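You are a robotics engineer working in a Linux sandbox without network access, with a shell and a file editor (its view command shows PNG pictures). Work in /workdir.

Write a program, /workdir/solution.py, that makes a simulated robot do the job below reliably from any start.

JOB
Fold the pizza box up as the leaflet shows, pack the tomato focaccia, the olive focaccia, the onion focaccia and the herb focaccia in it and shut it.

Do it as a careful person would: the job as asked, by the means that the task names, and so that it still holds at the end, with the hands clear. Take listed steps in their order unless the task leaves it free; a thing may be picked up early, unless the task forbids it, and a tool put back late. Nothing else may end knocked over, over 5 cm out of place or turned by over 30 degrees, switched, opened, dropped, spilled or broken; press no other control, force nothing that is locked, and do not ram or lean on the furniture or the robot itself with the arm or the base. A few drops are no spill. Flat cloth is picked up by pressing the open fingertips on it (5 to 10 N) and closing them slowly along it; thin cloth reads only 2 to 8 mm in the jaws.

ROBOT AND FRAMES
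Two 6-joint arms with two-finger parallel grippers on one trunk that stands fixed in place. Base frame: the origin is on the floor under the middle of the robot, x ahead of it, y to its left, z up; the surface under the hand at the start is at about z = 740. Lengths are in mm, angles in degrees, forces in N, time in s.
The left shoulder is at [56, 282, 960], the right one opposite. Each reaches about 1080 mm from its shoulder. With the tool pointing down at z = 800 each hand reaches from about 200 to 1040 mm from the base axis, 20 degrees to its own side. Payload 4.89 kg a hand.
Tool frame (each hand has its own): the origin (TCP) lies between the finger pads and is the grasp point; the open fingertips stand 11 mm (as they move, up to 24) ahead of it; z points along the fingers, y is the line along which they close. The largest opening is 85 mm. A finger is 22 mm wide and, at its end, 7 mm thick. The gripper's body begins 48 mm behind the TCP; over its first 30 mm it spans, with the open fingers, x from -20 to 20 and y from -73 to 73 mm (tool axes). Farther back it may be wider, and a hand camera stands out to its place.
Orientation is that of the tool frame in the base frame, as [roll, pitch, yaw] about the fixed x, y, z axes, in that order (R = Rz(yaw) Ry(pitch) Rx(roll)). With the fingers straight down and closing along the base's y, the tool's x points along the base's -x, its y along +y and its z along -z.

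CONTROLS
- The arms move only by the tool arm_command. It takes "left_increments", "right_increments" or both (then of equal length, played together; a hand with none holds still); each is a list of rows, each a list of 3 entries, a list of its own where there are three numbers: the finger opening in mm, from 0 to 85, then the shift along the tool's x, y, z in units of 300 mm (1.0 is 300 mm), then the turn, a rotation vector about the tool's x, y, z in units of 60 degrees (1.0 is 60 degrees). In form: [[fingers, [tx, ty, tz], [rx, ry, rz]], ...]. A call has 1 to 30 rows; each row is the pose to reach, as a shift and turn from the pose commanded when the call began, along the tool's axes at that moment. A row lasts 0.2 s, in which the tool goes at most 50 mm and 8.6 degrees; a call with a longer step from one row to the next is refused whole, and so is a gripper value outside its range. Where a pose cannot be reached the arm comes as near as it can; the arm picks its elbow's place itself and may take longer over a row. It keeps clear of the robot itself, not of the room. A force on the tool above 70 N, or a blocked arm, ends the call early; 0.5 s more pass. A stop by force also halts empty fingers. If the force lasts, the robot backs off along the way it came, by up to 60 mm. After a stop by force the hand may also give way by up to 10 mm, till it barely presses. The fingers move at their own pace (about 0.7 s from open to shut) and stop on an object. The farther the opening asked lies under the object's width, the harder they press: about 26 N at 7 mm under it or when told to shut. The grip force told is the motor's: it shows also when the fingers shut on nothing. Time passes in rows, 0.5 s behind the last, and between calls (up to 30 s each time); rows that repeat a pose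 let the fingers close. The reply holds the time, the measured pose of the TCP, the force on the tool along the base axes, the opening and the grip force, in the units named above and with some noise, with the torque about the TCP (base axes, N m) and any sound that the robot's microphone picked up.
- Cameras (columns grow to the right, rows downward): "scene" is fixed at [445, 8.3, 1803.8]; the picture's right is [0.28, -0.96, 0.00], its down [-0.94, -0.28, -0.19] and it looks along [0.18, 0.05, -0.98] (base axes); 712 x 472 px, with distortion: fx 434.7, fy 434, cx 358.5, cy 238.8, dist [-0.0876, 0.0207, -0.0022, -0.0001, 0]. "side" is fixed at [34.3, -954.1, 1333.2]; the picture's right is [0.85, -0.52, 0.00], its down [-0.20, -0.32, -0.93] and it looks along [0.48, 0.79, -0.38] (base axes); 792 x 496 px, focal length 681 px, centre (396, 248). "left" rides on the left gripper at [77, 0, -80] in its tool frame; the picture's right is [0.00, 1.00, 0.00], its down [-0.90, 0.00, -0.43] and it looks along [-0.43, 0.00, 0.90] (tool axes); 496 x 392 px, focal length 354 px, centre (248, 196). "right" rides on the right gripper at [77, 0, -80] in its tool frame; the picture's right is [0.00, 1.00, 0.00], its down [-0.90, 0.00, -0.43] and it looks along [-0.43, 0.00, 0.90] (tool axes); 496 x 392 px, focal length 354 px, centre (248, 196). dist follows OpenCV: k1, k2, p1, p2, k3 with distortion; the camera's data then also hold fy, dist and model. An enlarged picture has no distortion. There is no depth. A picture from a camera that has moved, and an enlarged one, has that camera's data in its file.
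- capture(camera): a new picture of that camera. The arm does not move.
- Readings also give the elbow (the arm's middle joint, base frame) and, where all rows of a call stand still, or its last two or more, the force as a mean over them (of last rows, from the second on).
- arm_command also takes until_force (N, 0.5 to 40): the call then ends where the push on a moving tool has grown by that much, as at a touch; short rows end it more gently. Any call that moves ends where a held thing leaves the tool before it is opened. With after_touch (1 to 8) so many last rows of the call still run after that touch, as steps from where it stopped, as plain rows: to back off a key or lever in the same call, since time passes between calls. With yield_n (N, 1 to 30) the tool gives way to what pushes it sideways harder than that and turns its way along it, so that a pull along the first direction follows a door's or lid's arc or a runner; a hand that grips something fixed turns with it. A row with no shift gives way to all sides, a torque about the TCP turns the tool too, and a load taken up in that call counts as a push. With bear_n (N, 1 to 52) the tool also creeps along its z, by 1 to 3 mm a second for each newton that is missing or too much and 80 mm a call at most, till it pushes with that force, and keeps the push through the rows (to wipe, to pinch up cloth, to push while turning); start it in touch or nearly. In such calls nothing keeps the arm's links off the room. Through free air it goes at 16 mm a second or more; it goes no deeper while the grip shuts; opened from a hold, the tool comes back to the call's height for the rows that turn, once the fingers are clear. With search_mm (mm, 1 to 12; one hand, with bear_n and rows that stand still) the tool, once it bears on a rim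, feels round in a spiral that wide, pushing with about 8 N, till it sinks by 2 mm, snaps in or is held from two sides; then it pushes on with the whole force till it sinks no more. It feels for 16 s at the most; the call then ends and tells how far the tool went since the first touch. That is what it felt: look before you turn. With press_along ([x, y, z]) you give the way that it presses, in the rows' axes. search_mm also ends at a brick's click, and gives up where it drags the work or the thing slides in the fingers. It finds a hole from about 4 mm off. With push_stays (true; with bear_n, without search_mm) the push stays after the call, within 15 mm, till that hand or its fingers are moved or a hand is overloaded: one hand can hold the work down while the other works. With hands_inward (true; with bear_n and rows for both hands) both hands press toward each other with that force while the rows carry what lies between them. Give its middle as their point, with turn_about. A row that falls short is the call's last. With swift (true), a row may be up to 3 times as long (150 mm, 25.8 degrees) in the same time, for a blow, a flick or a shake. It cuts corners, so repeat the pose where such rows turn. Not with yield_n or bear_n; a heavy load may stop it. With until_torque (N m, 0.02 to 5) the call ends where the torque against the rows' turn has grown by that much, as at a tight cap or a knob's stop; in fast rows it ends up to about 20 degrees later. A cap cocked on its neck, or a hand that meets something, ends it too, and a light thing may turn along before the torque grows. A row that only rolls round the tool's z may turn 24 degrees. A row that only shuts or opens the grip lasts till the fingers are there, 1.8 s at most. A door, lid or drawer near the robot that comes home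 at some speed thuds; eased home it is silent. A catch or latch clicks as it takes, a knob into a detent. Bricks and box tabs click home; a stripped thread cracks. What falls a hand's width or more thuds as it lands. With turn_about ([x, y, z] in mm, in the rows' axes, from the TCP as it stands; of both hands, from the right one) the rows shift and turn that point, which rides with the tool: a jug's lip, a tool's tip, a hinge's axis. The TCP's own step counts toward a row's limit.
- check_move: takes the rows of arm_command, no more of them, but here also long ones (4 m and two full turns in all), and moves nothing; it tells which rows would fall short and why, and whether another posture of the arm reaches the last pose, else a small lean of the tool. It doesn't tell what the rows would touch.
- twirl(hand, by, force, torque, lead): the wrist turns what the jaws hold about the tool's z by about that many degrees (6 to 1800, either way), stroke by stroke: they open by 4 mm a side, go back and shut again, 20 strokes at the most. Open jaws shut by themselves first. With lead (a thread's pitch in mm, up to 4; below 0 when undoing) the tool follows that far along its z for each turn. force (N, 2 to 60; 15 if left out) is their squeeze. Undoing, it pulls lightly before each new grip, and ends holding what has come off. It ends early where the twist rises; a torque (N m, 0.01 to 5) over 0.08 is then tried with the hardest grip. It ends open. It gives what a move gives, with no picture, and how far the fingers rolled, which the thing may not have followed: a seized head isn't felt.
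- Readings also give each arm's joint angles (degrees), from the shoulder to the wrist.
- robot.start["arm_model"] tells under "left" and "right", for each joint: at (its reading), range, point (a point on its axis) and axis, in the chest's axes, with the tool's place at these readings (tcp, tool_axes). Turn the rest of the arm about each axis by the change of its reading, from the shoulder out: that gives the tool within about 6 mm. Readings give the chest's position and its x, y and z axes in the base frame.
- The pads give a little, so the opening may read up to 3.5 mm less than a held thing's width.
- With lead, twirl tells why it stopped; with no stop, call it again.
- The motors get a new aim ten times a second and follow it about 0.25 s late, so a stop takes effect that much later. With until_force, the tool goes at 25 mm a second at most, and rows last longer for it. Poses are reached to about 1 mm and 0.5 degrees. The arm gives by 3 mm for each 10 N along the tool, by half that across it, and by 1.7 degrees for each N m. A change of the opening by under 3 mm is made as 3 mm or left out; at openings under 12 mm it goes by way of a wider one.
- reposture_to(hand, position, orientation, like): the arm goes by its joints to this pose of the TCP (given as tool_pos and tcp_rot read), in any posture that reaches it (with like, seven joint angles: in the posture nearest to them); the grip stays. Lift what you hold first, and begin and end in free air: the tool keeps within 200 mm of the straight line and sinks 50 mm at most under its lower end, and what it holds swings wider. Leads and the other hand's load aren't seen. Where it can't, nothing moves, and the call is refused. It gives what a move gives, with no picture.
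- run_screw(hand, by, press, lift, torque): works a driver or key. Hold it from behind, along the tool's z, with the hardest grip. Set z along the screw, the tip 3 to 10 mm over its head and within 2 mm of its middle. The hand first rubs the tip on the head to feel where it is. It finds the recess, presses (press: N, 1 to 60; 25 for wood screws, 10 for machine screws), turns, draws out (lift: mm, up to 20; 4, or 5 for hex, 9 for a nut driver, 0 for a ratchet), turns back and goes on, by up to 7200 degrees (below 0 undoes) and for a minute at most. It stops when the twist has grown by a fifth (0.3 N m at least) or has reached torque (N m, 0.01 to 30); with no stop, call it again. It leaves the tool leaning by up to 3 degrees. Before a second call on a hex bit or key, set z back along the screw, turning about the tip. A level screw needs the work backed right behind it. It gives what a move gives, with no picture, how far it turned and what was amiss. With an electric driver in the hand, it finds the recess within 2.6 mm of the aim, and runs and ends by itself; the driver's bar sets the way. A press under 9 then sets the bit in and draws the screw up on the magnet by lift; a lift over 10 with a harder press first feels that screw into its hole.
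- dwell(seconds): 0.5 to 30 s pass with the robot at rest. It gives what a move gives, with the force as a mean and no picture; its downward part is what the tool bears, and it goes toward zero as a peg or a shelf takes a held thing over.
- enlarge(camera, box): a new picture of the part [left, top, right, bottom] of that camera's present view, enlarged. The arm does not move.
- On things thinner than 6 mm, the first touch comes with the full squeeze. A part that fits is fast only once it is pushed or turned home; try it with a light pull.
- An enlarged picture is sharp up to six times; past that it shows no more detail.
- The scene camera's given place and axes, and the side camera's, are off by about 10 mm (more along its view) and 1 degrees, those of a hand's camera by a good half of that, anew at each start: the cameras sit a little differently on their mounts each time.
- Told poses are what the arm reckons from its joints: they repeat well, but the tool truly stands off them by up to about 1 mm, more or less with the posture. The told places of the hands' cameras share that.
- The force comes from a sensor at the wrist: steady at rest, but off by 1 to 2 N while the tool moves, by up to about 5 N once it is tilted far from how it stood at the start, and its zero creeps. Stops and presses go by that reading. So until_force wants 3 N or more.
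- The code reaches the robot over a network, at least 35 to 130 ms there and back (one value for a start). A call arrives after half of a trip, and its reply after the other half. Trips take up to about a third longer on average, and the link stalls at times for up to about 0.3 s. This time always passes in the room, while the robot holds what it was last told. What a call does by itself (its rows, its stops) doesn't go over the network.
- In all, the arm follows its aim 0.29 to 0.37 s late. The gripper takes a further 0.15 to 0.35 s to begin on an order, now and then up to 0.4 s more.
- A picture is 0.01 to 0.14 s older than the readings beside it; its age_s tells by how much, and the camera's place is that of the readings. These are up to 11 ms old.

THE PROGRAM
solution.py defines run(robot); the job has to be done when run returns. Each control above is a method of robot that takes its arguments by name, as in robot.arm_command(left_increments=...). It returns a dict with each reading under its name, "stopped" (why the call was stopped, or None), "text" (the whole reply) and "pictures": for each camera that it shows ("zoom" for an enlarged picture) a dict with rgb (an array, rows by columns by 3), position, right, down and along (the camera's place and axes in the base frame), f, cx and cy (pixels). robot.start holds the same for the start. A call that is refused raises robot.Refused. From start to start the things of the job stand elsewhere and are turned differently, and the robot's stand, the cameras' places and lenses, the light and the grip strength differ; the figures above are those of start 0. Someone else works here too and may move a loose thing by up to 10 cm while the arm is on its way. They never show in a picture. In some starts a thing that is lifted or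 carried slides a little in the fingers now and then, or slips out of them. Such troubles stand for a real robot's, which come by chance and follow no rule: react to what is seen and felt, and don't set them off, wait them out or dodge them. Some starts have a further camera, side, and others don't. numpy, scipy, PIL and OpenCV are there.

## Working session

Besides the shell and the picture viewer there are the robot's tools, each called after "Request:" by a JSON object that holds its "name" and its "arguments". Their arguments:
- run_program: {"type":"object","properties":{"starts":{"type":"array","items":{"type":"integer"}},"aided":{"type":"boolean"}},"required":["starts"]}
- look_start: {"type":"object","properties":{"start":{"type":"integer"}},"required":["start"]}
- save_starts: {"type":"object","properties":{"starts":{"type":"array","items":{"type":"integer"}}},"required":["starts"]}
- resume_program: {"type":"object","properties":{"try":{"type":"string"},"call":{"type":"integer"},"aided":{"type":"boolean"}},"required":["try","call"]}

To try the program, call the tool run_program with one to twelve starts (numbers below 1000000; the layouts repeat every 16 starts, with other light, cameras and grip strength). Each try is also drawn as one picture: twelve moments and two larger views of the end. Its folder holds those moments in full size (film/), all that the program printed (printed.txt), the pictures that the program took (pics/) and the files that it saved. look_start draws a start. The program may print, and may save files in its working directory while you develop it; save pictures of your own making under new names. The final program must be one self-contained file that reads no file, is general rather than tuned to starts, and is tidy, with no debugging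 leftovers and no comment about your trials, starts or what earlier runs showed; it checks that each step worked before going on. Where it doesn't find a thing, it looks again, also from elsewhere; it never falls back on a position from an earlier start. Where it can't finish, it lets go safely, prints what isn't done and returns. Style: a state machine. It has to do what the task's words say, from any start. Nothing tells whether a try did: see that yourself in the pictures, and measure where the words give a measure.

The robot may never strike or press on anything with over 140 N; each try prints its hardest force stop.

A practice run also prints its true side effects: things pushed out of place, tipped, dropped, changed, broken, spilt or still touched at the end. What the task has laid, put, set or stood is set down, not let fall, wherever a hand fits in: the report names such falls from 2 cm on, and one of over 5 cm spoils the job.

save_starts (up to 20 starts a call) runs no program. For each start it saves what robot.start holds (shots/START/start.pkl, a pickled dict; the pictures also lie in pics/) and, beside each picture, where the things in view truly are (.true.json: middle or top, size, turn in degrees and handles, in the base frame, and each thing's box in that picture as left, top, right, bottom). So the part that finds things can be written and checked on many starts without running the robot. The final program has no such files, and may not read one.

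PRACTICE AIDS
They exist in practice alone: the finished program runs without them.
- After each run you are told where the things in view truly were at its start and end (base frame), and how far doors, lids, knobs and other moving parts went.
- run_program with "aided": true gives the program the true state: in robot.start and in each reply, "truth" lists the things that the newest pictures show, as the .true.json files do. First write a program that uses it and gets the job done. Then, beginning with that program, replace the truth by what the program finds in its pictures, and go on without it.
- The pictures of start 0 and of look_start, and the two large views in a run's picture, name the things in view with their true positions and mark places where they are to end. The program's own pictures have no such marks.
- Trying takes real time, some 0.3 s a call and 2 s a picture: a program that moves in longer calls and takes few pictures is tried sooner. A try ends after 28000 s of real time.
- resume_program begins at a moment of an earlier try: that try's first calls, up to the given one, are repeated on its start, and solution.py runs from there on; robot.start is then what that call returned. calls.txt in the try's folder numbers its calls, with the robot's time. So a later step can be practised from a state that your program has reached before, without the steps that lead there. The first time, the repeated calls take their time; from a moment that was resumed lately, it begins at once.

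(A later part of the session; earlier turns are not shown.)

```bash
cd /workdir && cat src/c_vision.py
```

```text
# ---------------------------------------------------------------------------- the box's shape

TABLE, CARD = 740.0, 3.0
WALL = 51.0                 # the height of the folded walls
NEAR, FAR = -1, 1


class Panel:
    """A convex panel of the blank: its outline when flat, and the crease that it turns about."""

    def __init__(self, parent, hinge, out, outline):
        self.parent, self.hinge, self.axis = parent, vec(*hinge, CARD / 2), np.cross(out, EZ)
        self.corners = np.array([(x, y, z) for z in (0, CARD) for x, y in outline], float)


def blank_panels():
    def across(*half):
        return list(half) + [(-x, y) for x, y in half[::-1]]

    panels = {
        "base": Panel(None, (0, 0), EX, across((91.5, -96.5), (91.5, 96.5))),
        "back wall": Panel("base", (0, 96.5), EY, across((92.5, 96.5), (92.5, 144.5))),
        "lid": Panel("back wall", (0, 144.5), EY, across((88.5, 144.5), (88.5, 327.5))),
        "flap": Panel("lid", (0, 327.5), EY, across((83, 327.5), (71, 368))),
        "front wall": Panel("base", (0, -96.5), -EY, across((92.5, -96.5), (92.5, -144.5))),
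        "wall top": Panel("front wall", (0, -144.5), -EY, across((92.5, -144.5), (89, -151.4))),
        "inner wall": Panel("wall top", (0, -151.4), -EY, across((89, -151.4), (86, -198.5))),
    }
    for s in (NEAR, FAR):
        def mirrored(*outline):
            return [(s * x, y) for x, y in outline]

        panels["side", s] = Panel("base", (91.5 * s, 0), s * EX, mirrored(
            (91.5, -93.2), (140, -93.2), (140, 93.2), (91.5, 93.2)))
        panels["back ear", s] = Panel(("side", s), (0, 93.2), EY, mirrored(
            (95, 93.2), (138, 93.2), (138, 129), (128, 150), (95, 150)))
        panels["front ear", s] = Panel(("side", s), (0, -93.2), -EY, mirrored(
            (95, -93.2), (138, -93.2), (138, -134), (128, -154), (95, -154)))
        panels["wing", s] = Panel("lid", (87 * s, 0), s * EX, mirrored(
            (87, 150.5), (98, 155), (109, 165), (119.5, 180), (127, 196), (127, 306), (87, 322.5)))
        panels["tab", s] = Panel("inner wall", (0, -198.5), -EY, mirrored(
            (34, -198.5), (67, -198.5), (67, -201.5), (34, -201.5)))
    return panels


PANELS = blank_panels()


def folded(angles):
    """The corners of every panel in the box frame, with the creases at these angles."""
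    poses = {None: (np.eye(3), np.zeros(3))}
    for name, panel in PANELS.items():
        rot, shift = poses[panel.parent]
        step = cv2.Rodrigues(panel.axis * np.radians(angles.get(name, 0.0)))[0]
        poses[name] = rot @ step, rot @ (panel.hinge - step @ panel.hinge) + shift
    return [panel.corners @ poses[name][0].T + poses[name][1] for name, panel in PANELS.items()]


# ---------------------------------------------------------------------------- pictures

def ramp(values, zero, one):
    return np.clip((values - zero) / (one - zero), 0, 1)


def lookup(image, pixels, outside=0.0):
    """The image's values at an array of (column, row) places."""
    rows_columns = np.moveaxis(pixels[..., ::-1], -1, 0) - 0.5
    return ndimage.map_coordinates(image.astype(np.float32), rows_columns, order=1, cval=outside)


def smoothed(picture):
    return cv2.GaussianBlur(picture["rgb"].astype(np.float32), (0, 0), 1.0) + 2


def stone_colour(pictures):
    """The colour that a camera gives the table's neutral stone, the bluest thing in its pictures."""
    pixels = np.vstack([smoothed(picture).reshape(-1, 3) for picture in pictures])
    pixels = pixels[pixels.max(1) < 252]
    stone = pixels[pixels[:, 2] > np.percentile(pixels[:, 2], 91)]
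    return np.median(stone / stone[:, 1:2], 0) * np.median(stone[:, 1])


class View:
    """A picture with its camera. Its colours are told against that of the stone."""

    def __init__(self, picture, mount=None, white=None):
        self.picture = picture
        self.mount = np.zeros(6) if mount is None else mount
        self.axes = np.array([picture["right"], picture["down"], picture["along"]], float)
        self.focal = vec(picture["f"], picture.get("fy", picture["f"]))
        self.centre = vec(picture["cx"], picture["cy"])
        rgb = smoothed(picture) / (stone_colour([picture]) if white is None else white)
        self.size = vec(*rgb.shape[1::-1])
        self.light = rgb[..., 1]
        self.red, self.yellow = np.log(rgb[..., 0] / rgb[..., 1]), np.log(rgb[..., 1] / rgb[..., 2])
        warm, ochre = rgb[..., 0] - rgb[..., 2], rgb[..., 1] - rgb[..., 2]
        self.card = ramp(warm, 0.05, 0.12) * ramp(self.yellow - self.red, -0.02, 0.03) * ramp(ochre, 0.24, 0.2)
        self.dark = (cv2.GaussianBlur(self.light, (0, 0), 2.5) < 0.36) & (cv2.GaussianBlur(warm, (0, 0), 2.5) < 0.07)
        self.bread = (ochre > 0.16) & (self.yellow > 0.28) & (self.red > 0.03) & (self.yellow - self.red > 0.04)
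        self.board = (self.red > 0.16) & (self.yellow - self.red < 0.04) & (self.light < 0.5)

    def camera(self, mount=None):
        """The camera's place and axes, given how it sits on its mount (mm and degrees)."""
        mount = self.mount if mount is None else mount
        twist = cv2.Rodrigues(np.radians(mount[3:]))[0]
        return self.picture["position"] + mount[:3] @ self.axes, twist.T @ self.axes

    def project(self, points, mount=None):
        place, axes = self.camera(mount)
        local = (points - place) @ axes.T
        x, y = np.moveaxis(local[..., :2] / np.maximum(local[..., 2:], 20), -1, 0)
        if self.picture.get("dist") is not None:
            k1, k2, p1, p2, k3 = self.picture["dist"]
            r2 = np.minimum(x * x + y * y, 2.0)
            gain = 1 + r2 * (k1 + r2 * (k2 + r2 * k3))
            x, y = (x * gain + 2 * p1 * x * y + p2 * (r2 + 2 * x * x),
                    y * gain + 2 * p2 * x * y + p1 * (r2 + 2 * y * y))
        return np.stack([x, y], -1) * self.focal + self.centre

    def on_plane(self, pixels, height):
        """Where the rays of an undistorted picture meet a level plane."""
        place, axes = self.camera()
        flat = (pixels - self.centre) / self.focal
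        rays = np.concatenate([flat, np.ones_like(flat[..., :1])], -1) @ axes
        return place + rays * (height - place[2]) / rays[..., 2:]

    def sees(self, pixels, margin=0.0):
        return np.all((pixels > margin) & (pixels < self.size - margin), -1)


def hull_edges(pixels):
    """The edges of the points' convex hull: the indices of their ends, and their outward normals."""
    first = cv2.convexHull(pixels.astype(np.float32), returnPoints=False).ravel()
    second = np.roll(first, -1)
    run = pixels[second] - pixels[first]
    normals = run[:, ::-1] * vec(1, -1) / np.maximum(np.linalg.norm(run, axis=1, keepdims=True), 1e-9)
    return first, second, normals


def outside_by(points, pixels):
    """How far the points lie outside the convex hull of the pixels."""
    first, _, normals = hull_edges(pixels)
    return (points @ normals.T - np.sum(pixels[first] * normals, 1)).max(-1)


class Outline:
    """Points of the box's expected outline in a view, each with the card's edge found near it."""

    def __init__(self, view, box, angles, reach):
        self.view = view
        shapes = [view.project(box.world(corners)) for corners in folded(angles)]
        rows, offset = [], 0
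        for pixels in shapes:
            for i, j, normal in zip(*hull_edges(pixels)):
                count = min(int(norm(pixels[j] - pixels[i]) / 4), 200)
                rows += [(offset + i, offset + j, (k + 0.5) / count, *normal) for k in range(count)]
            offset += len(pixels)
        rows = np.array(rows)
        self.ends, self.share, self.normals = rows[:, :2].astype(int), rows[:, 2:3], rows[:, 3:]
        at = self.pixels(box, angles)
        beyond = at[:, None] + vec(1, 3, 6)[:, None] * self.normals[:, None]
        free = np.all([outside_by(beyond, pixels).min(1) > 0 for pixels in shapes], 0)
        hidden = lookup(view.dark, at[:, None] + vec(-5, 0, 5)[:, None] * self.normals[:, None]).max(1) > 0.5
        self.keep(free & view.sees(at, 6) & ~hidden)
        at = self.pixels(box, angles)
        self.expected = len(at)

        steps = np.arange(-reach - 4, reach + 4.1, 0.5)
        across = at[:, None] + steps[:, None] * self.normals[:, None]
        kernel = np.r_[np.ones(8), 0, -np.ones(8)] / 8
        drop = ndimage.correlate1d(lookup(view.card, across, 0.5), kernel, axis=1)[:, 8:-8]
        best = (drop - 0.004 * np.abs(steps[8:-8])).argmax(1)
        self.found = at + steps[8:-8][best, None] * self.normals
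        hidden = lookup(view.dark, self.found + 4 * self.normals, 1.0) > 0.5
        clear = (drop[np.arange(len(at)), best] > 0.55) & ~hidden
        self.found = self.found[clear]
        self.keep(clear)

    def keep(self, chosen):
        self.ends, self.share, self.normals = self.ends[chosen], self.share[chosen], self.normals[chosen]

    def pixels(self, box, angles, mount=None):
        corners = box.world(np.vstack(folded(angles)))
        points = corners[self.ends[:, 0]] * (1 - self.share) + corners[self.ends[:, 1]] * self.share
        return self.view.project(points, mount)

    def misses(self, box, angles, mount=None):
        return np.sum((self.pixels(box, angles, mount) - self.found) * self.normals, 1)


def shifted(box, change):
    return Frame(box.origin + vec(*change[:2], 0), box.yaw + change[2])


def fit_box(views, box, angles, loose=(), reaches=(16, 8, 4, 3)):
    """Fits the box's place and the loose creases to its outline.
    Also tells how many points of the outline were found where they belong, and their share."""
    angles = dict(angles)
    for reach in reaches:
        outlines = [Outline(view, box, angles, reach) for view in views]

        def changed(change):
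            return shifted(box, change), {**angles, **{n: angles[n] + d for n, d in zip(loose, change[3:])}}

        def misses(change):
            leash = change * np.r_[0.1, 0.1, 0.3, [0.15] * len(loose)]
            return np.concatenate([outline.misses(*changed(change)) for outline in outlines] + [leash])

        fit = least_squares(misses, np.zeros(3 + len(loose)), loss="cauchy", f_scale=reach / 4, max_nfev=12)
        box, angles = changed(fit.x)
    good = int(np.sum(np.abs(fit.fun[:-len(fit.x)]) < 2))
    return box, angles, good, good / max(1, sum(outline.expected for outline in outlines))


def fit_mounts(views, box):
    """Finds how the hands' cameras sit from views of the flat blank, given per hand.
    Also tells the blank's place and the least share of its outline that agrees in a view."""
    mounts = {side: np.zeros(6) for side in views}
    for reach in (24, 12, 6, 3):
        outlines = [(k, Outline(view, box, {}, reach)) for k, side in enumerate(views) for view in views[side]]

        def misses(values):
            place, seats = shifted(box, values), values[3:].reshape(-1, 6)
            leash = (seats * np.repeat([0.5, 4.0], 3)).ravel()
            return np.concatenate([outline.misses(place, {}, seats[k]) for k, outline in outlines] + [leash])

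        start = np.r_[np.zeros(3), np.concatenate(list(mounts.values()))]
        values = least_squares(misses, start, loss="soft_l1", f_scale=reach / 4, max_nfev=15).x
        box, mounts = shifted(box, values), dict(zip(views, values[3:].reshape(-1, 6)))
        for side in views:
            for view in views[side]:
                view.mount = mounts[side]
    return mounts, box, min(np.sum(np.abs(o.misses(box, {})) < 2) / max(1, o.expected) for _, o in outlines)


def grid(*axes):
    return np.stack(np.meshgrid(*axes, indexing="ij"), -1).reshape(-1, len(axes))


def search_box(view, around, angles, span, swing):
    """Searches a view for the box, within span and swing of a frame.
    Tells the best frame, its score from 0 to 1, and the score of the given frame."""
    bodies = folded(angles)
    inner = np.vstack([0.75 * corners + 0.25 * corners.mean(0) for corners in bodies])[::2]
    floor = grid(np.arange(-180, 181, 20.0), np.arange(-240, 421, 20.0))
    gap = np.min([outside_by(floor, corners[:, :2]) for corners in bodies], 0)
    inner = np.vstack([inner, np.pad(floor[gap < -4][::3], ((0, 0), (0, 1)))])
    outer = np.pad(floor[(gap > 10) & (gap < 40)], ((0, 0), (0, 1)))
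    card = cv2.GaussianBlur(view.card, (0, 0), 2)

    def scores(frame, shifts):
        means = [lookup(card, view.project(frame.world(points) + shifts[:, None])).mean(1) for points in (inner, outer)]
        return means[0] - means[1]

    best = -1.0, around
    for far, step, wide, tick in ((span, 20.0, swing, 5.0), (16, 4.0, 4.5, 1.5)):
        shifts, middle = grid(*[np.arange(-far, far + 1, step)] * 2, [0.0]), best[1]
        for yaw in np.arange(-wide, wide + 0.1, tick):
            row = scores(shifted(middle, (0, 0, yaw)), shifts)
            if row.max() > best[0]:
                best = float(row.max()), shifted(middle, (*shifts[row.argmax(), :2], yaw))
    return best[1], best[0], float(scores(around, np.zeros((1, 3)))[0])


def guess_angles(view, box, angles, names):
    """The angles with those of the named creases chosen so that the box covers the card in view best."""
    weight = np.where(view.dark, 0, view.card - 0.5)
    before = np.array([angles.get(name, 0.0) for name in names])

    def score(values):
        cover = np.zeros(weight.shape, np.uint8)
        for corners in folded({**angles, **dict(zip(names, values))}):
            cv2.fillConvexPoly(cover, cv2.convexHull(view.project(box.world(corners)).astype(np.int32)), 1)
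        return weight[cover > 0].sum() - np.abs(values - before).sum()

    best = max(grid(*[np.arange(0, 121, 4.0 * len(names))] * len(names)), key=score)
    return {**angles, **dict(zip(names, best))}


def find_edge(view, box):
    """The x of the table's near edge in front of the box, where speckled stone meets the floor."""
    grain = cv2.blur(np.abs(view.light - cv2.GaussianBlur(view.light, (0, 0), 2)), (5, 5))
    stone = (np.abs(view.red) < 0.08) & (np.abs(view.yellow) < 0.1) & ~view.dark & (grain > 0.012)
    table = stone - 1.0 * (view.red > 0.2)
    xs, ys = box.origin[0] + np.arange(-420, -20, 2.5), np.arange(-480, 480, 4.0)
    best = 0.0, None
    for slope in np.arange(-0.04, 0.041, 0.008):
        points = grid(xs, ys, [TABLE])
        points += np.outer(points[:, 1], slope * EX) + box.origin[1] * EY
        level = lookup(table, view.project(points)).reshape(len(xs), -1).mean(1)
        rise = np.convolve(level, np.r_[np.ones(8), -np.ones(8)] / 8, "valid")
        if rise.max() > max(best[0], 0.5):
            best = rise.max(), float(xs[rise.argmax() + 8] - 1.25)
    return best[1]


def blobs_on_table(view, mask, height, edge):
    """The patches of a picture's mask over the table, each as points at that height."""
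    xs, ys = np.arange(edge + 15, edge + 650, 3.0), np.arange(-750, 750, 3.0)
    points = grid(xs, ys, [height]).reshape(len(xs), len(ys), 3)
    patches = ndimage.binary_closing(lookup(mask, view.project(points)) > 0.5, iterations=2)
    labels, count = ndimage.label(ndimage.binary_opening(patches, iterations=2))
    return [points[labels == k] for k in range(1, count + 1)]


# ---------------------------------------------------------------------------- the focaccia

KINDS = ("tomato", "olive", "onion", "herb")
CRUST = 20.0                # the height of a piece's top
BOARD = 10.0


class Piece(Frame):
    """Where a piece lies, with its length along X."""

    def __init__(self, origin, yaw, exact=False):
        super().__init__(origin, yaw)
        self.exact = exact


def topping(red, yellow, light):
    """The kind of topping that has this colour, if any."""
    if red < -0.1:
        return "herb"
    if red > 0.25 and yellow < 0.0:
        return "onion"
    if red > 0.55:
        return "tomato"
    return "olive" if light < 0.36 and red < 0.25 and yellow < 0.3 else None


def find_pieces(view, foot):
    """The pieces in a hand's view by their kinds, if they lie at that height. The toppings tell
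    a piece's place roughly; its outline does so exactly, where all of it shows."""
    bread = ndimage.binary_opening(view.bread)
    whole = ndimage.binary_fill_holes(ndimage.binary_closing(bread, iterations=2))
    patches = ndimage.label(whole)[0]
    spots, count = ndimage.label(ndimage.binary_erosion(whole & ~bread))
    toppings = {}
    for k in range(1, count + 1):
        spot = spots == k
        kind = topping(*(np.median(image[spot]) for image in (view.red, view.yellow, view.light)))
        if kind and spot.sum() > 5:
            place = view.on_plane(np.argwhere(spot).mean(0)[::-1] + 0.5, foot + CRUST)
            toppings.setdefault(kind, []).append((*place[:2], patches[spot][0]))
    pieces = {}
    for kind, marks in toppings.items():
        marks = np.array(marks)
        marks = marks[np.linalg.norm(marks[:, :2] - np.median(marks[:, :2], 0), axis=1) < 45]
        if len(marks) >= 3:
            pixels = np.argwhere(patches == np.bincount(marks[:, 2].astype(int)).argmax())[:, ::-1] + 0.5
            middle, size, yaw = cv2.minAreaRect(view.on_plane(pixels, foot + CRUST)[:, :2].astype(np.float32))
            if view.sees(pixels, 2).all() and 61 < max(size) < 78 and 40 < min(size) < 56:
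                pieces[kind] = Piece((*middle, foot), yaw + 90 * (size[1] > size[0]), True)
            else:
                middle = marks[:, :2].mean(0)
                pieces[kind] = Piece((*middle, foot), heading(np.linalg.svd(marks[:, :2] - middle)[2][0]), False)
    return pieces


def lying_pieces(view, box):
    """The pieces in a hand's view, each on what it lies on: the board, the box's rim,
    or else the table or the box's floor."""
    def off_middle(piece):
        return np.abs(box.local(piece.origin)[:2]).max()

    ring = grid(np.linspace(-46, 46, 9), np.linspace(-36, 36, 7), [0.0])
    ring = ring[np.max(np.abs(ring[:, :2]) / vec(46, 36), 1) > 0.99]
    pieces = find_pieces(view, TABLE + CARD / 2)
    doubtful = {kind for kind in KINDS if kind not in pieces or not pieces[kind].exact}
    for kind, piece in find_pieces(view, TABLE + BOARD).items():
        if off_middle(piece) > 100 and lookup(view.board, view.project(piece.world(ring))).mean() > 0.2:
            pieces[kind] = piece
    for kind, piece in find_pieces(view, TABLE + WALL).items():
        if kind in doubtful and piece.exact and 72 < off_middle(piece) < 112:
            pieces[kind] = piece
    return pieces


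def slide_in_fingers(view, piece):
    """How far a held piece lies along its length from where it should, told by the edge between
    its pale cut face and its crust. None if no such edge shows."""
    xs = np.arange(-54, -12, 0.5)
    strip = piece.world(grid(xs, np.linspace(-19, 19, 20), [CRUST]))
    crust = np.percentile(lookup(view.yellow, view.project(strip)).reshape(len(xs), -1), 80, axis=1)
    rise = np.convolve(np.minimum(crust, 0.55), np.r_[np.ones(6), -np.ones(6)] / 6, "valid")
    return float(xs[rise.argmax() + 6]) + 34.0 if rise.max() > 0.1 else None
```

```bash
cd /workdir && sed -n 1,400p src/d_job.py
```

```text
# ---------------------------------------------------------------------------- working the card

HOLD_N, EDGE_N = 45.0, 20.0
CLEAR = 130.0               # fingertips at this height pass over the open box


class Crease:
    """A panel's hinge in the box frame: a point of it, the way the flat panel runs from it,
    the panel's width, and the way it starts to fold."""

    def __init__(self, point, out, width, up=EZ):
        self.point, self.out, self.width, self.up = vec(*point), out, width, up

    def along(self, angle):
        return self.out * cos(angle) + self.up * sin(angle)

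    def back(self, angle):
        """The normal of the face that is pushed."""
        return self.out * sin(angle) - self.up * cos(angle)

    def face(self, angle, reach):
        return self.point + self.along(angle) * reach + self.back(angle) * CARD / 2

    def touch(self, angle, reach, rot):
        """Where the shut fingertips are when they touch the panel at that angle."""
        return touching(self.face(angle, reach), self.back(angle), rot)


def touching(point, normal, rot):
    """Where the middle of the fingertips is when their end touches a face at that point."""
    lead = np.clip((rot.T @ normal)[:2] / 0.05, -1, 1) * TIP_HALF
    return point + rot[:, :2] @ lead


def lid_crease(wall):
    return Crease(vec(0, 96.5, 1.5) + 48 * vec(0, cos(wall), sin(wall)), EY, 183)


class Hands:
    """The hands' moves on the box, all given in the box frame."""

    def __init__(self, robot):
        self.body = Body(robot)
        self.left, self.right = self.body.left, self.body.right
        self.box = None

    def pose(self, tip, rot, width=0.0):
        """The waypoint for the fingertips at a place and in an attitude."""
        rot = self.box.axes @ rot
        return self.box.world(tip) - tip_reach(width) * rot[:, 2], rot, width

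    def other(self, arm):
        return self.left if arm is self.right else self.right

    def tip(self, arm):
        return self.box.local(arm.pos + tip_reach(arm.aim_width) * arm.rot[:, 2])

    def rise(self, arm, height=CLEAR):
        lift = TABLE + height - (arm.pos + tip_reach(arm.aim_width) * arm.rot[:, 2])[2]
        if lift > 2:
            self.body.move(arm, (arm.aim_pos + lift * EZ, arm.aim_rot, arm.aim_width))

    def travel(self, arm, tip, rot, width=0.0, height=CLEAR):
        """Goes over everything to the place, or above it."""
        self.rise(arm, height)
        self.body.move(arm, self.pose(vec(tip[0], tip[1], max(height, tip[2])), rot, width))

    def approach(self, arm, tip, rot, width=0.0, height=CLEAR):
        """Goes above the place, then down to it, feeling its way at the last."""
        self.travel(arm, tip, rot, width, height)
        if height - tip[2] > 80:
            self.body.move(arm, self.pose(vec(tip[0], tip[1], tip[2] + 60), rot, width))
        self.body.move(arm, self.pose(tip, rot, width), step=15, until_force=7)
        arm.tare()

    def stand_back(self, arm):
        if arm is self.left and self.tip(arm)[1] < 340:
            self.travel(arm, vec(-20, 370, 160), attitude(-45), arm.aim_width)
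        if arm is self.right and self.tip(arm)[1] > -170:
            self.travel(arm, vec(-20, -200, 160), attitude(45), arm.aim_width)

    def pin(self, arm, spot, rot, force=HOLD_N, top=CARD):
        """Pins the card to the table with one hand, unless it does so already."""
        if not arm.holding or norm(self.tip(arm)[:2] - spot) > 15:
            self.stand_back(self.other(arm))
            self.approach(arm, vec(*spot, top + 9), rot)
        if arm.force[2] < 0.7 * force and not self.body.press(arm, force, -EZ, push_stays=True):
            raise Trouble("the holding hand found nothing to press on")

    def lever(self, arm, crease, angle, force):
        """Presses toward a crease and swings round it, so that the friction carries the panel up.
        Tells whether the panel is still on the finger."""
        out, start = self.box.axes @ crease.out, self.tip(arm)
        while arm.force @ out < 0.88 * force:
            if (start - self.tip(arm)) @ crease.out > 10:
                return arm.force @ out > 2
            more = np.clip((force - arm.force @ out) / 2.2, 1.5, 5)
            self.body.move(arm, (arm.aim_pos - more * out, arm.aim_rot, 0.0), step=5)
        arc = [self.box.axes @ (crease.along(a) - crease.out) * crease.width + 3 * EZ - out
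               for a in np.linspace(0, angle, int(angle * crease.width / 290) + 1)[1:]]
        self.body.play({arm: [(arm.aim_pos + shift, arm.aim_rot, 0.0) for shift in arc]})
        return arm.force @ out > 2

    def beside(self, crease, rot):
        """Where the fingertips stand on the table next to a flat panel's edge."""
        return touching(crease.point + crease.out * (crease.width + 8), crease.out, rot) * vec(1, 1, 0)

    def pry(self, arm, crease, angle, rot):
        """Lifts a flat panel by its edge, with the finger that stands beside it."""
        start = self.beside(crease, rot)
        for _ in range(3):
            self.body.move(arm, self.pose(start - 4 * EZ, rot), self.pose(start - 11 * crease.out - 4 * EZ, rot), step=5)
            held = self.lever(arm, crease, angle, EDGE_N)
            dbg(self, 'pried', held)
            if held:
                return
            self.let_down(arm, crease, rot)
        raise Trouble("a panel would not lift")

    def let_down(self, arm, crease, rot):
        """Draws the finger back from a lifted panel."""
        self.body.move(arm, self.pose(self.beside(crease, rot) + EZ * max(4, 0.6 * self.tip(arm)[2]), rot), step=10)

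    def sweep(self, crease, rot):
        """The waypoints by which an upright finger pushes a panel up to 90 degrees."""
        tips = [touching(crease.face(angle, crease.width), crease.out, rot) - crease.out * 3 - EZ * 11
                for angle in range(20, 91, 10)]
        return [self.pose(tip, rot) for tip in [self.beside(crease, rot) + 1.5 * EZ] + tips]

    def settle(self, arm, waypoint, seconds=8):
        """Makes up for the arm's give, then keeps the crease bent so that it takes a set."""
        for _ in range(2):
            miss = waypoint[0] - arm.pos
            if norm(miss) > 1:
                self.body.move(arm, (arm.aim_pos + miss, *waypoint[1:]), step=3)
        self.body.wait(seconds)

    def raise_panel(self, arm, crease, now, angle, aside=0.0):
        """Folds a panel over from where it stands now. A flat one is first pried up; the finger
        then works aside from there along Y, clear of the holding hand."""
        rot = attitude()
        self.approach(arm, self.beside(crease, rot) + (now >= 12) * aside * EY + 8 * EZ, rot, height=75)
        if now < 12:
            self.pry(arm, crease, 36, rot)
            self.let_down(arm, crease, rot)
        crease = Crease(crease.point + aside * EY, crease.out, crease.width)
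        sweep = self.sweep(crease, rot)
        if angle > 125:
            over = self.pose(crease.face(angle, crease.width), rot)
        else:
            over = self.pose(crease.touch(angle, crease.width - 11, rot), rot)
        self.body.move(arm, *sweep, over, step=10)
        self.settle(arm, over)
        dbg(self, 'over', angle)
        self.body.move(arm, sweep[-1], sweep[-3] if angle > 125 else sweep[3], step=14)

    def fold_ear(self, arm, side, end, angle):
        """Pushes an ear round its upright crease; end is 1 at the back and -1 at the front."""
        crease, rot = Crease((92.5 * side, 93.2 * end, 22), end * EY, 56, up=-side * EX), attitude(0, 28, -90 * end)

        def pushed(to, give=0.7):
            return self.pose(touching(crease.face(to, 42) - give * crease.back(to), crease.back(to), rot), rot)

        self.approach(arm, touching(crease.point + crease.out * 36 + 22 * side * EX, side * EX, rot), rot, height=75)
        self.body.move(arm, *[pushed(a) for a in np.r_[0:angle:12, angle]], step=12)
        self.settle(arm, pushed(angle, 0))
        dbg(self, 'ear over', angle)
        self.body.move(arm, *[pushed(a) for a in np.arange(angle - 15, 65, -15)], step=12)

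    def lift_front(self):
        """Pries the whole front up, which breaks the crease at the front wall's top, bends that
        crease on, takes a deeper hold and raises the front wall."""
        arm, rot, whole = self.right, attitude(90), Crease((0, -96.5, 1.5), -EY, 102)
        self.approach(arm, self.beside(whole, rot) + 8 * EZ, rot, height=75)
        self.pry(arm, whole, 27, rot)
        stroke = [(-176, 42), (-176, 14), (-167, 30), (-157, 42), (-146, 50), (-133, 55)]
        self.body.move(arm, *[self.pose(vec(0, y, z), rot) for y, z in stroke], step=6)
        dbg(self, 'lifted')
        self.body.wait(3)
        self.body.move(arm, self.pose(vec(0, -160, 50), rot), self.pose(vec(0, -215, 50), rot), step=14)

    def straddle(self, inner, lean, width):
        """The waypoint with the gripping edge of the right hand's inner fingertip at (Y, Z)."""
        middle = vec(0, *inner) - width / 2 * vec(0, cos(lean), sin(lean))
        return self.pose(middle, attitude(0, lean, 90), width)

    def roll_front(self):
        """Rolls the front over the ears with one finger and comes down astride the wall."""
        arm = self.right
        self.approach(arm, vec(0, -225, 22), attitude(), 0.0)
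        self.body.move(arm, self.straddle((-210, 22), 25, 40), step=14)
        arc = [(-185, 30), (-165, 48), (-135, 68), (-110, 78), (-95, 81), (-83, 78), (-72, 71), (-65, 62), (-62, 51)]
        self.body.move(arm, *[self.straddle(point, 25, 40) for point in arc], step=8)
        dbg(self, 'rolled')
        down = ((40, 20), (30, 10), (22, 0))
        self.body.move(arm, *[self.straddle((-62.3, z), lean, 36 / cos(lean)) for z, lean in down], step=4)
        dbg(self, 'astride')
        self.body.move(arm, *[self.pose(vec(0, -85, 20), attitude(), 27)] * 2, step=4)

    def latch_front(self):
        """The right hand pinches the inner wall's foot over its slots; the left one presses on
        the wall's top, and the tabs click home as the pinch eases."""
        left, right, aslant = self.left, self.right, attitude(0, 28, 0)
        for y, width in ((-85.5, 27), (-90.5, 14), (-93.6, 0)):
            self.body.move(right, *[self.pose(vec(-35, y, 11), aslant, width)] * 2, step=5)
            dbg(self, 'pinch', right.width, right.grip)
        if 8 < right.width < 11:
            self.approach(left, vec(60, -92, WALL + 13), attitude(-45), height=80)
            for force in (24, 30, 36, 44):
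                self.body.press(left, force, -EZ, push_stays=True)
                for width in (0, 14):
                    self.body.set_width(right, width)
                    dbg(self, 'pressed', force, right.width, self.tip(left))
                if self.body.clicks >= 2:
                    break
        self.body.move(right, *[self.pose(vec(-35, -93, 14), aslant, 45)] * 4)
        self.travel(right, vec(-35, -200, 90), aslant, 45, 90)

    def wing_pose(self, wall, lid, width, back=0.0):
        """The left hand at the near wing, with the back wall and the lid at these angles."""
        rot = attitude(-90, 48 - (wall + lid), -90)
        grip = lid_crease(wall).point + turn(EX, wall + lid) @ vec(-87, 127, 21)
        return self.pose(grip + (12 - back) * rot[:, 2], rot, width)

    def raise_back(self, now):
        """Takes the lid by a wing and creases the back wall with it."""
        arm = self.left
        self.rise(arm)
        self.body.move(arm, self.wing_pose(now, 0, 26, 120))
        self.body.move(arm, self.wing_pose(now, 0, 26, 50))
        self.body.move(arm, self.wing_pose(now, 0, 26), step=15, until_force=7)
        self.body.set_width(arm, 0)
        dbg(self, 'gripped', arm.width, arm.grip)
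        if not 1.5 < arm.width < 7:
            raise Trouble("the wing is not in the fingers")
        self.body.move(arm, *[self.wing_pose(a, 0, 0) for a in np.arange(now, 90, 6)], self.wing_pose(92, 2, 0), step=20)
        self.body.wait(8)
        dbg(self, 'held')
        self.body.move(arm, *[self.wing_pose(a, 0, 0) for a in range(84, 53, -6)], step=20)
        self.body.set_width(arm, 26)
        self.body.move(arm, self.wing_pose(54, 0, 26, 90), step=25)

    def lid_pose(self, wall, lid, reach, lean, width):
        """The left hand with its front finger on the lid's outer face."""
        panel, across = lid_crease(wall), vec(0, cos(lean), -sin(lean))
        offset = width / 2 + (6.5 if across @ panel.back(wall + lid) > 0 else 0)
        return self.pose(panel.face(wall + lid, reach) + across * offset, attitude(0, lean, -90), width)

    def flap_pose(self, lid, flap, reach):
        """The right hand's fingertips on the flap's outer face."""
        panel, rot = lid_crease(90), attitude(0, 30, 90)
        crease = Crease(panel.point + panel.along(90 + lid) * panel.width, EY, 40)
        return self.pose(crease.touch(90 + lid + flap, reach, rot), rot)

    def lower_lid(self, now):
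        """Pushes the lid over from behind, while the right hand holds the front wall."""
        left, move = self.left, self.body.move
        under = min(22, now - 12)
        move(left, self.lid_pose(50, 0, 300, 68, 0), *[self.lid_pose(under, 0, r, 68, 0) for r in (270, 215, 165)])
        up = [(40, 0, 160, 66), (58, 4, 140, 63), (75, 8, 120, 59), (90, 12, 100, 55)]
        move(left, *[self.lid_pose(*step, 0) for step in up], step=15)
        move(left, self.lid_pose(90, 24, 125, 52, 85))
        move(left, *[self.lid_pose(90, *step, 85) for step in [(34, 110, 46), (44, 96, 40), (52, 86, 35)]], step=12)
        dbg(self, 'half')
        self.rise(self.right, 64)

    def tuck_flap(self):
        """The left hand's rear finger backs the lid while the right hand tucks the flap in.
        Its front finger then presses the lid home."""
        left, right, move = self.left, self.right, self.body.move
        move(right, self.pose(vec(0, -150, 80), attitude(0, 30, 90)), step=25)
        move(left, *[self.lid_pose(90, *step, 85) for step in [(62, 76, 29), (70, 73, 25), (74, 78, 25)]], step=6)
        dbg(self, 'low')
        move(right, *[self.flap_pose(74, a, 30) for a in (35, 50, 65, 80, 95, 111)], step=8)
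        dbg(self, 'tucked', shot=True)
        steps = [(76, 29, 77.3), (78, 26, 76.7), (80, 22, 76.2), (81, 20, 76)]
        self.body.play({left: [self.lid_pose(90, a, reach, 25, 85) for a, _, reach in steps],
                        right: [self.flap_pose(a, 111, reach) for a, reach, _ in steps]})
        dbg(self, 'entered', shot=True)
        move(right, *[self.pose(tip, attitude(0, 30, 90)) for tip in (vec(0, -105, 66), vec(0, -160, 110))], step=15)
        move(left, *[self.lid_pose(90, a, 75, 25, 85) for a in (86, 90, 92)], step=4)
        self.body.wait(8)
        dbg(self, 'down', shot=True)

    def leave_lid(self):
        arm = self.left
        self.body.move(arm, *[(arm.aim_pos + shift, arm.aim_rot, 85) for shift in (vec(0, 4, 10), vec(0, 20, 120))], step=10)


# ---------------------------------------------------------------------------- the job

SIDES, WINGS = [("side", NEAR), ("side", FAR)], [("wing", NEAR), ("wing", FAR)]
BACK_EARS, FRONT_EARS = [("back ear", FAR), ("back ear", NEAR)], [("front ear", NEAR), ("front ear", FAR)]
FRONT, COVER = ["front wall", "wall top"], ["back wall", "lid"]
STEPS = ("the sides", "the back ears", "the front ears", "the front wall", "the lid's wings and flap", "the back wall")
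SLOTS = dict(zip(KINDS, [(39, 38), (-39, 38), (39, -28), (-39, -28)]))
GRIP, GAPE = 45.6, 62.0     # the openings that hold a piece without a dent, and that pass over it
EMPTY_N = 0.4               # below this grip force the fingers hold nothing
OVER = 68.0                 # the height at which a piece is carried
WORK_Y = 90.0               # both hands reach all of the box best with its base here
VISITS, TROUBLES = 14, 10   # how often a state may be entered, and how much may go wrong in all

Grasp = namedtuple("Grasp", "kind offset lean waypoint")


class Job(Hands):
    """The states of the job. Each looks, does one thing if it is still to be done,
    and returns the state that comes next."""

    def __init__(self, robot):
        super().__init__(robot)
        self.angles, self.mounts, self.whites = {}, {}, {}
        self.scene_error = np.zeros(3)
        self.edge, self.things = None, np.zeros((0, 3))
        self.pieces, self.packed, self.carried = {}, set(), None
        self.visits, self.folds_done, self.is_shut = Counter(), 0, False

    # ------------------------------------------------------------------------ looking

    def view(self, arm):
        self.body.play({arm: arm.stay(1)})
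        return View(self.body.look(arm.side), self.mounts.get(arm.side), self.whites.get(arm.side))

    def scene(self):
        view = View(self.body.look("scene"))
        view.mount = np.r_[view.axes @ self.scene_error, 0, 0, 0]
        return view

    def park(self, arm):
        """Takes a hand out of the scene camera's way."""
        self.rise(arm, 230)
        self.body.move(arm, (vec(400, 470 if arm is self.left else -470, 1010), attitude(), arm.aim_width))

    def park_both(self):
        for arm in (self.left, self.right):
            self.park(arm)

    def see(self, arm, y, loose=(), height=166, x=0, rot=None, least=0.65):
        """Measures the box's place and the loose creases, with a hand above that place.
        At least that share of the outline has to agree."""
        rot = attitude(-90 if arm is self.left else 90) if rot is None else rot
        for attempt in range(5):
            self.travel(arm, vec(x, y, height + 40 * (attempt > 2)), rot, arm.aim_width if self.carried else 85.0)
            view, angles = self.view(arm), self.angles
            box = search_box(view, self.box, angles, 40, 10)[0] if attempt in (1, 3) else self.box
            for names in [loose] if loose in (FRONT, COVER) else [[name] for name in loose]:
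                angles = guess_angles(view, box, angles, names)
            box, angles, count, share = fit_box([view], box, angles, loose)
            dbg_see(self, view, box, angles, loose, count, share)
            if count > 50 and share > least:
                moved = norm(box.origin - self.box.origin)
                self.box, self.angles = box, angles
                if moved < 25:
                    return view
            elif attempt == 1:
                self.park_both()
                self.was_moved()
        raise Trouble("the box does not look as it should")

    def hold_and_see(self, holder, spot, rot, *where):
        """Pins the box with one hand and measures it with the other.
        A box that was held all along can't have gone far, so a poorer fit will do."""
        for _ in range(3):
            least = 0.45 if holder.holding else 0.65
            self.pin(holder, spot, rot)
            self.see(self.other(holder), *where, least=least)
            if norm(self.tip(holder)[:2] - spot) < 15:
                return
        raise Trouble("the box does not stay under the holding hand")

    def look_round(self):
        """Notes where the board and the food lie."""
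        view = self.scene()
        blobs = blobs_on_table(view, view.bread | view.board, TABLE + BOARD, self.edge)
        points = np.vstack([self.things] + [blob[::3] for blob in blobs if len(blob) > 60])
        self.things = points[self.gaps(self.box, points) > 0]

    def gaps(self, box, points):
        """How far points lie from the ground that the box covers in that place."""
        local = box.local(points)[:, :2]
        return np.min([outside_by(local, corners[:, :2]) for corners in folded(self.angles)], 0)

    # ------------------------------------------------------------------------ getting ready

    def survey(self):
        self.park_both()
        view = self.scene()
        self.box, score, _ = search_box(view, Frame((750, 130, TABLE), 0), {}, 340, 40)
        self.box = fit_box([view], self.box, {}, reaches=(4, 2))[0]
        self.edge = find_edge(view, self.box)
        if score < 0.6 or self.edge is None:
            raise Trouble("the flat box and the table's edge are not to be seen")
        return self.calibrate

    def calibrate(self):
        """Finds how the hands' cameras sit, from three views of the blank each."""
        stand, views = Frame((min(self.box.origin[0], 700), self.box.origin[1], TABLE), 0), {}
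        places = {self.right: [((-70, -20, 270), 0), ((0, -130, 240), 90), ((0, -50, 170), 90)],
                  self.left: [((-70, 120, 270), 0), ((0, 230, 240), -90), ((0, 90, 170), -90)]}
        for arm in places:
```

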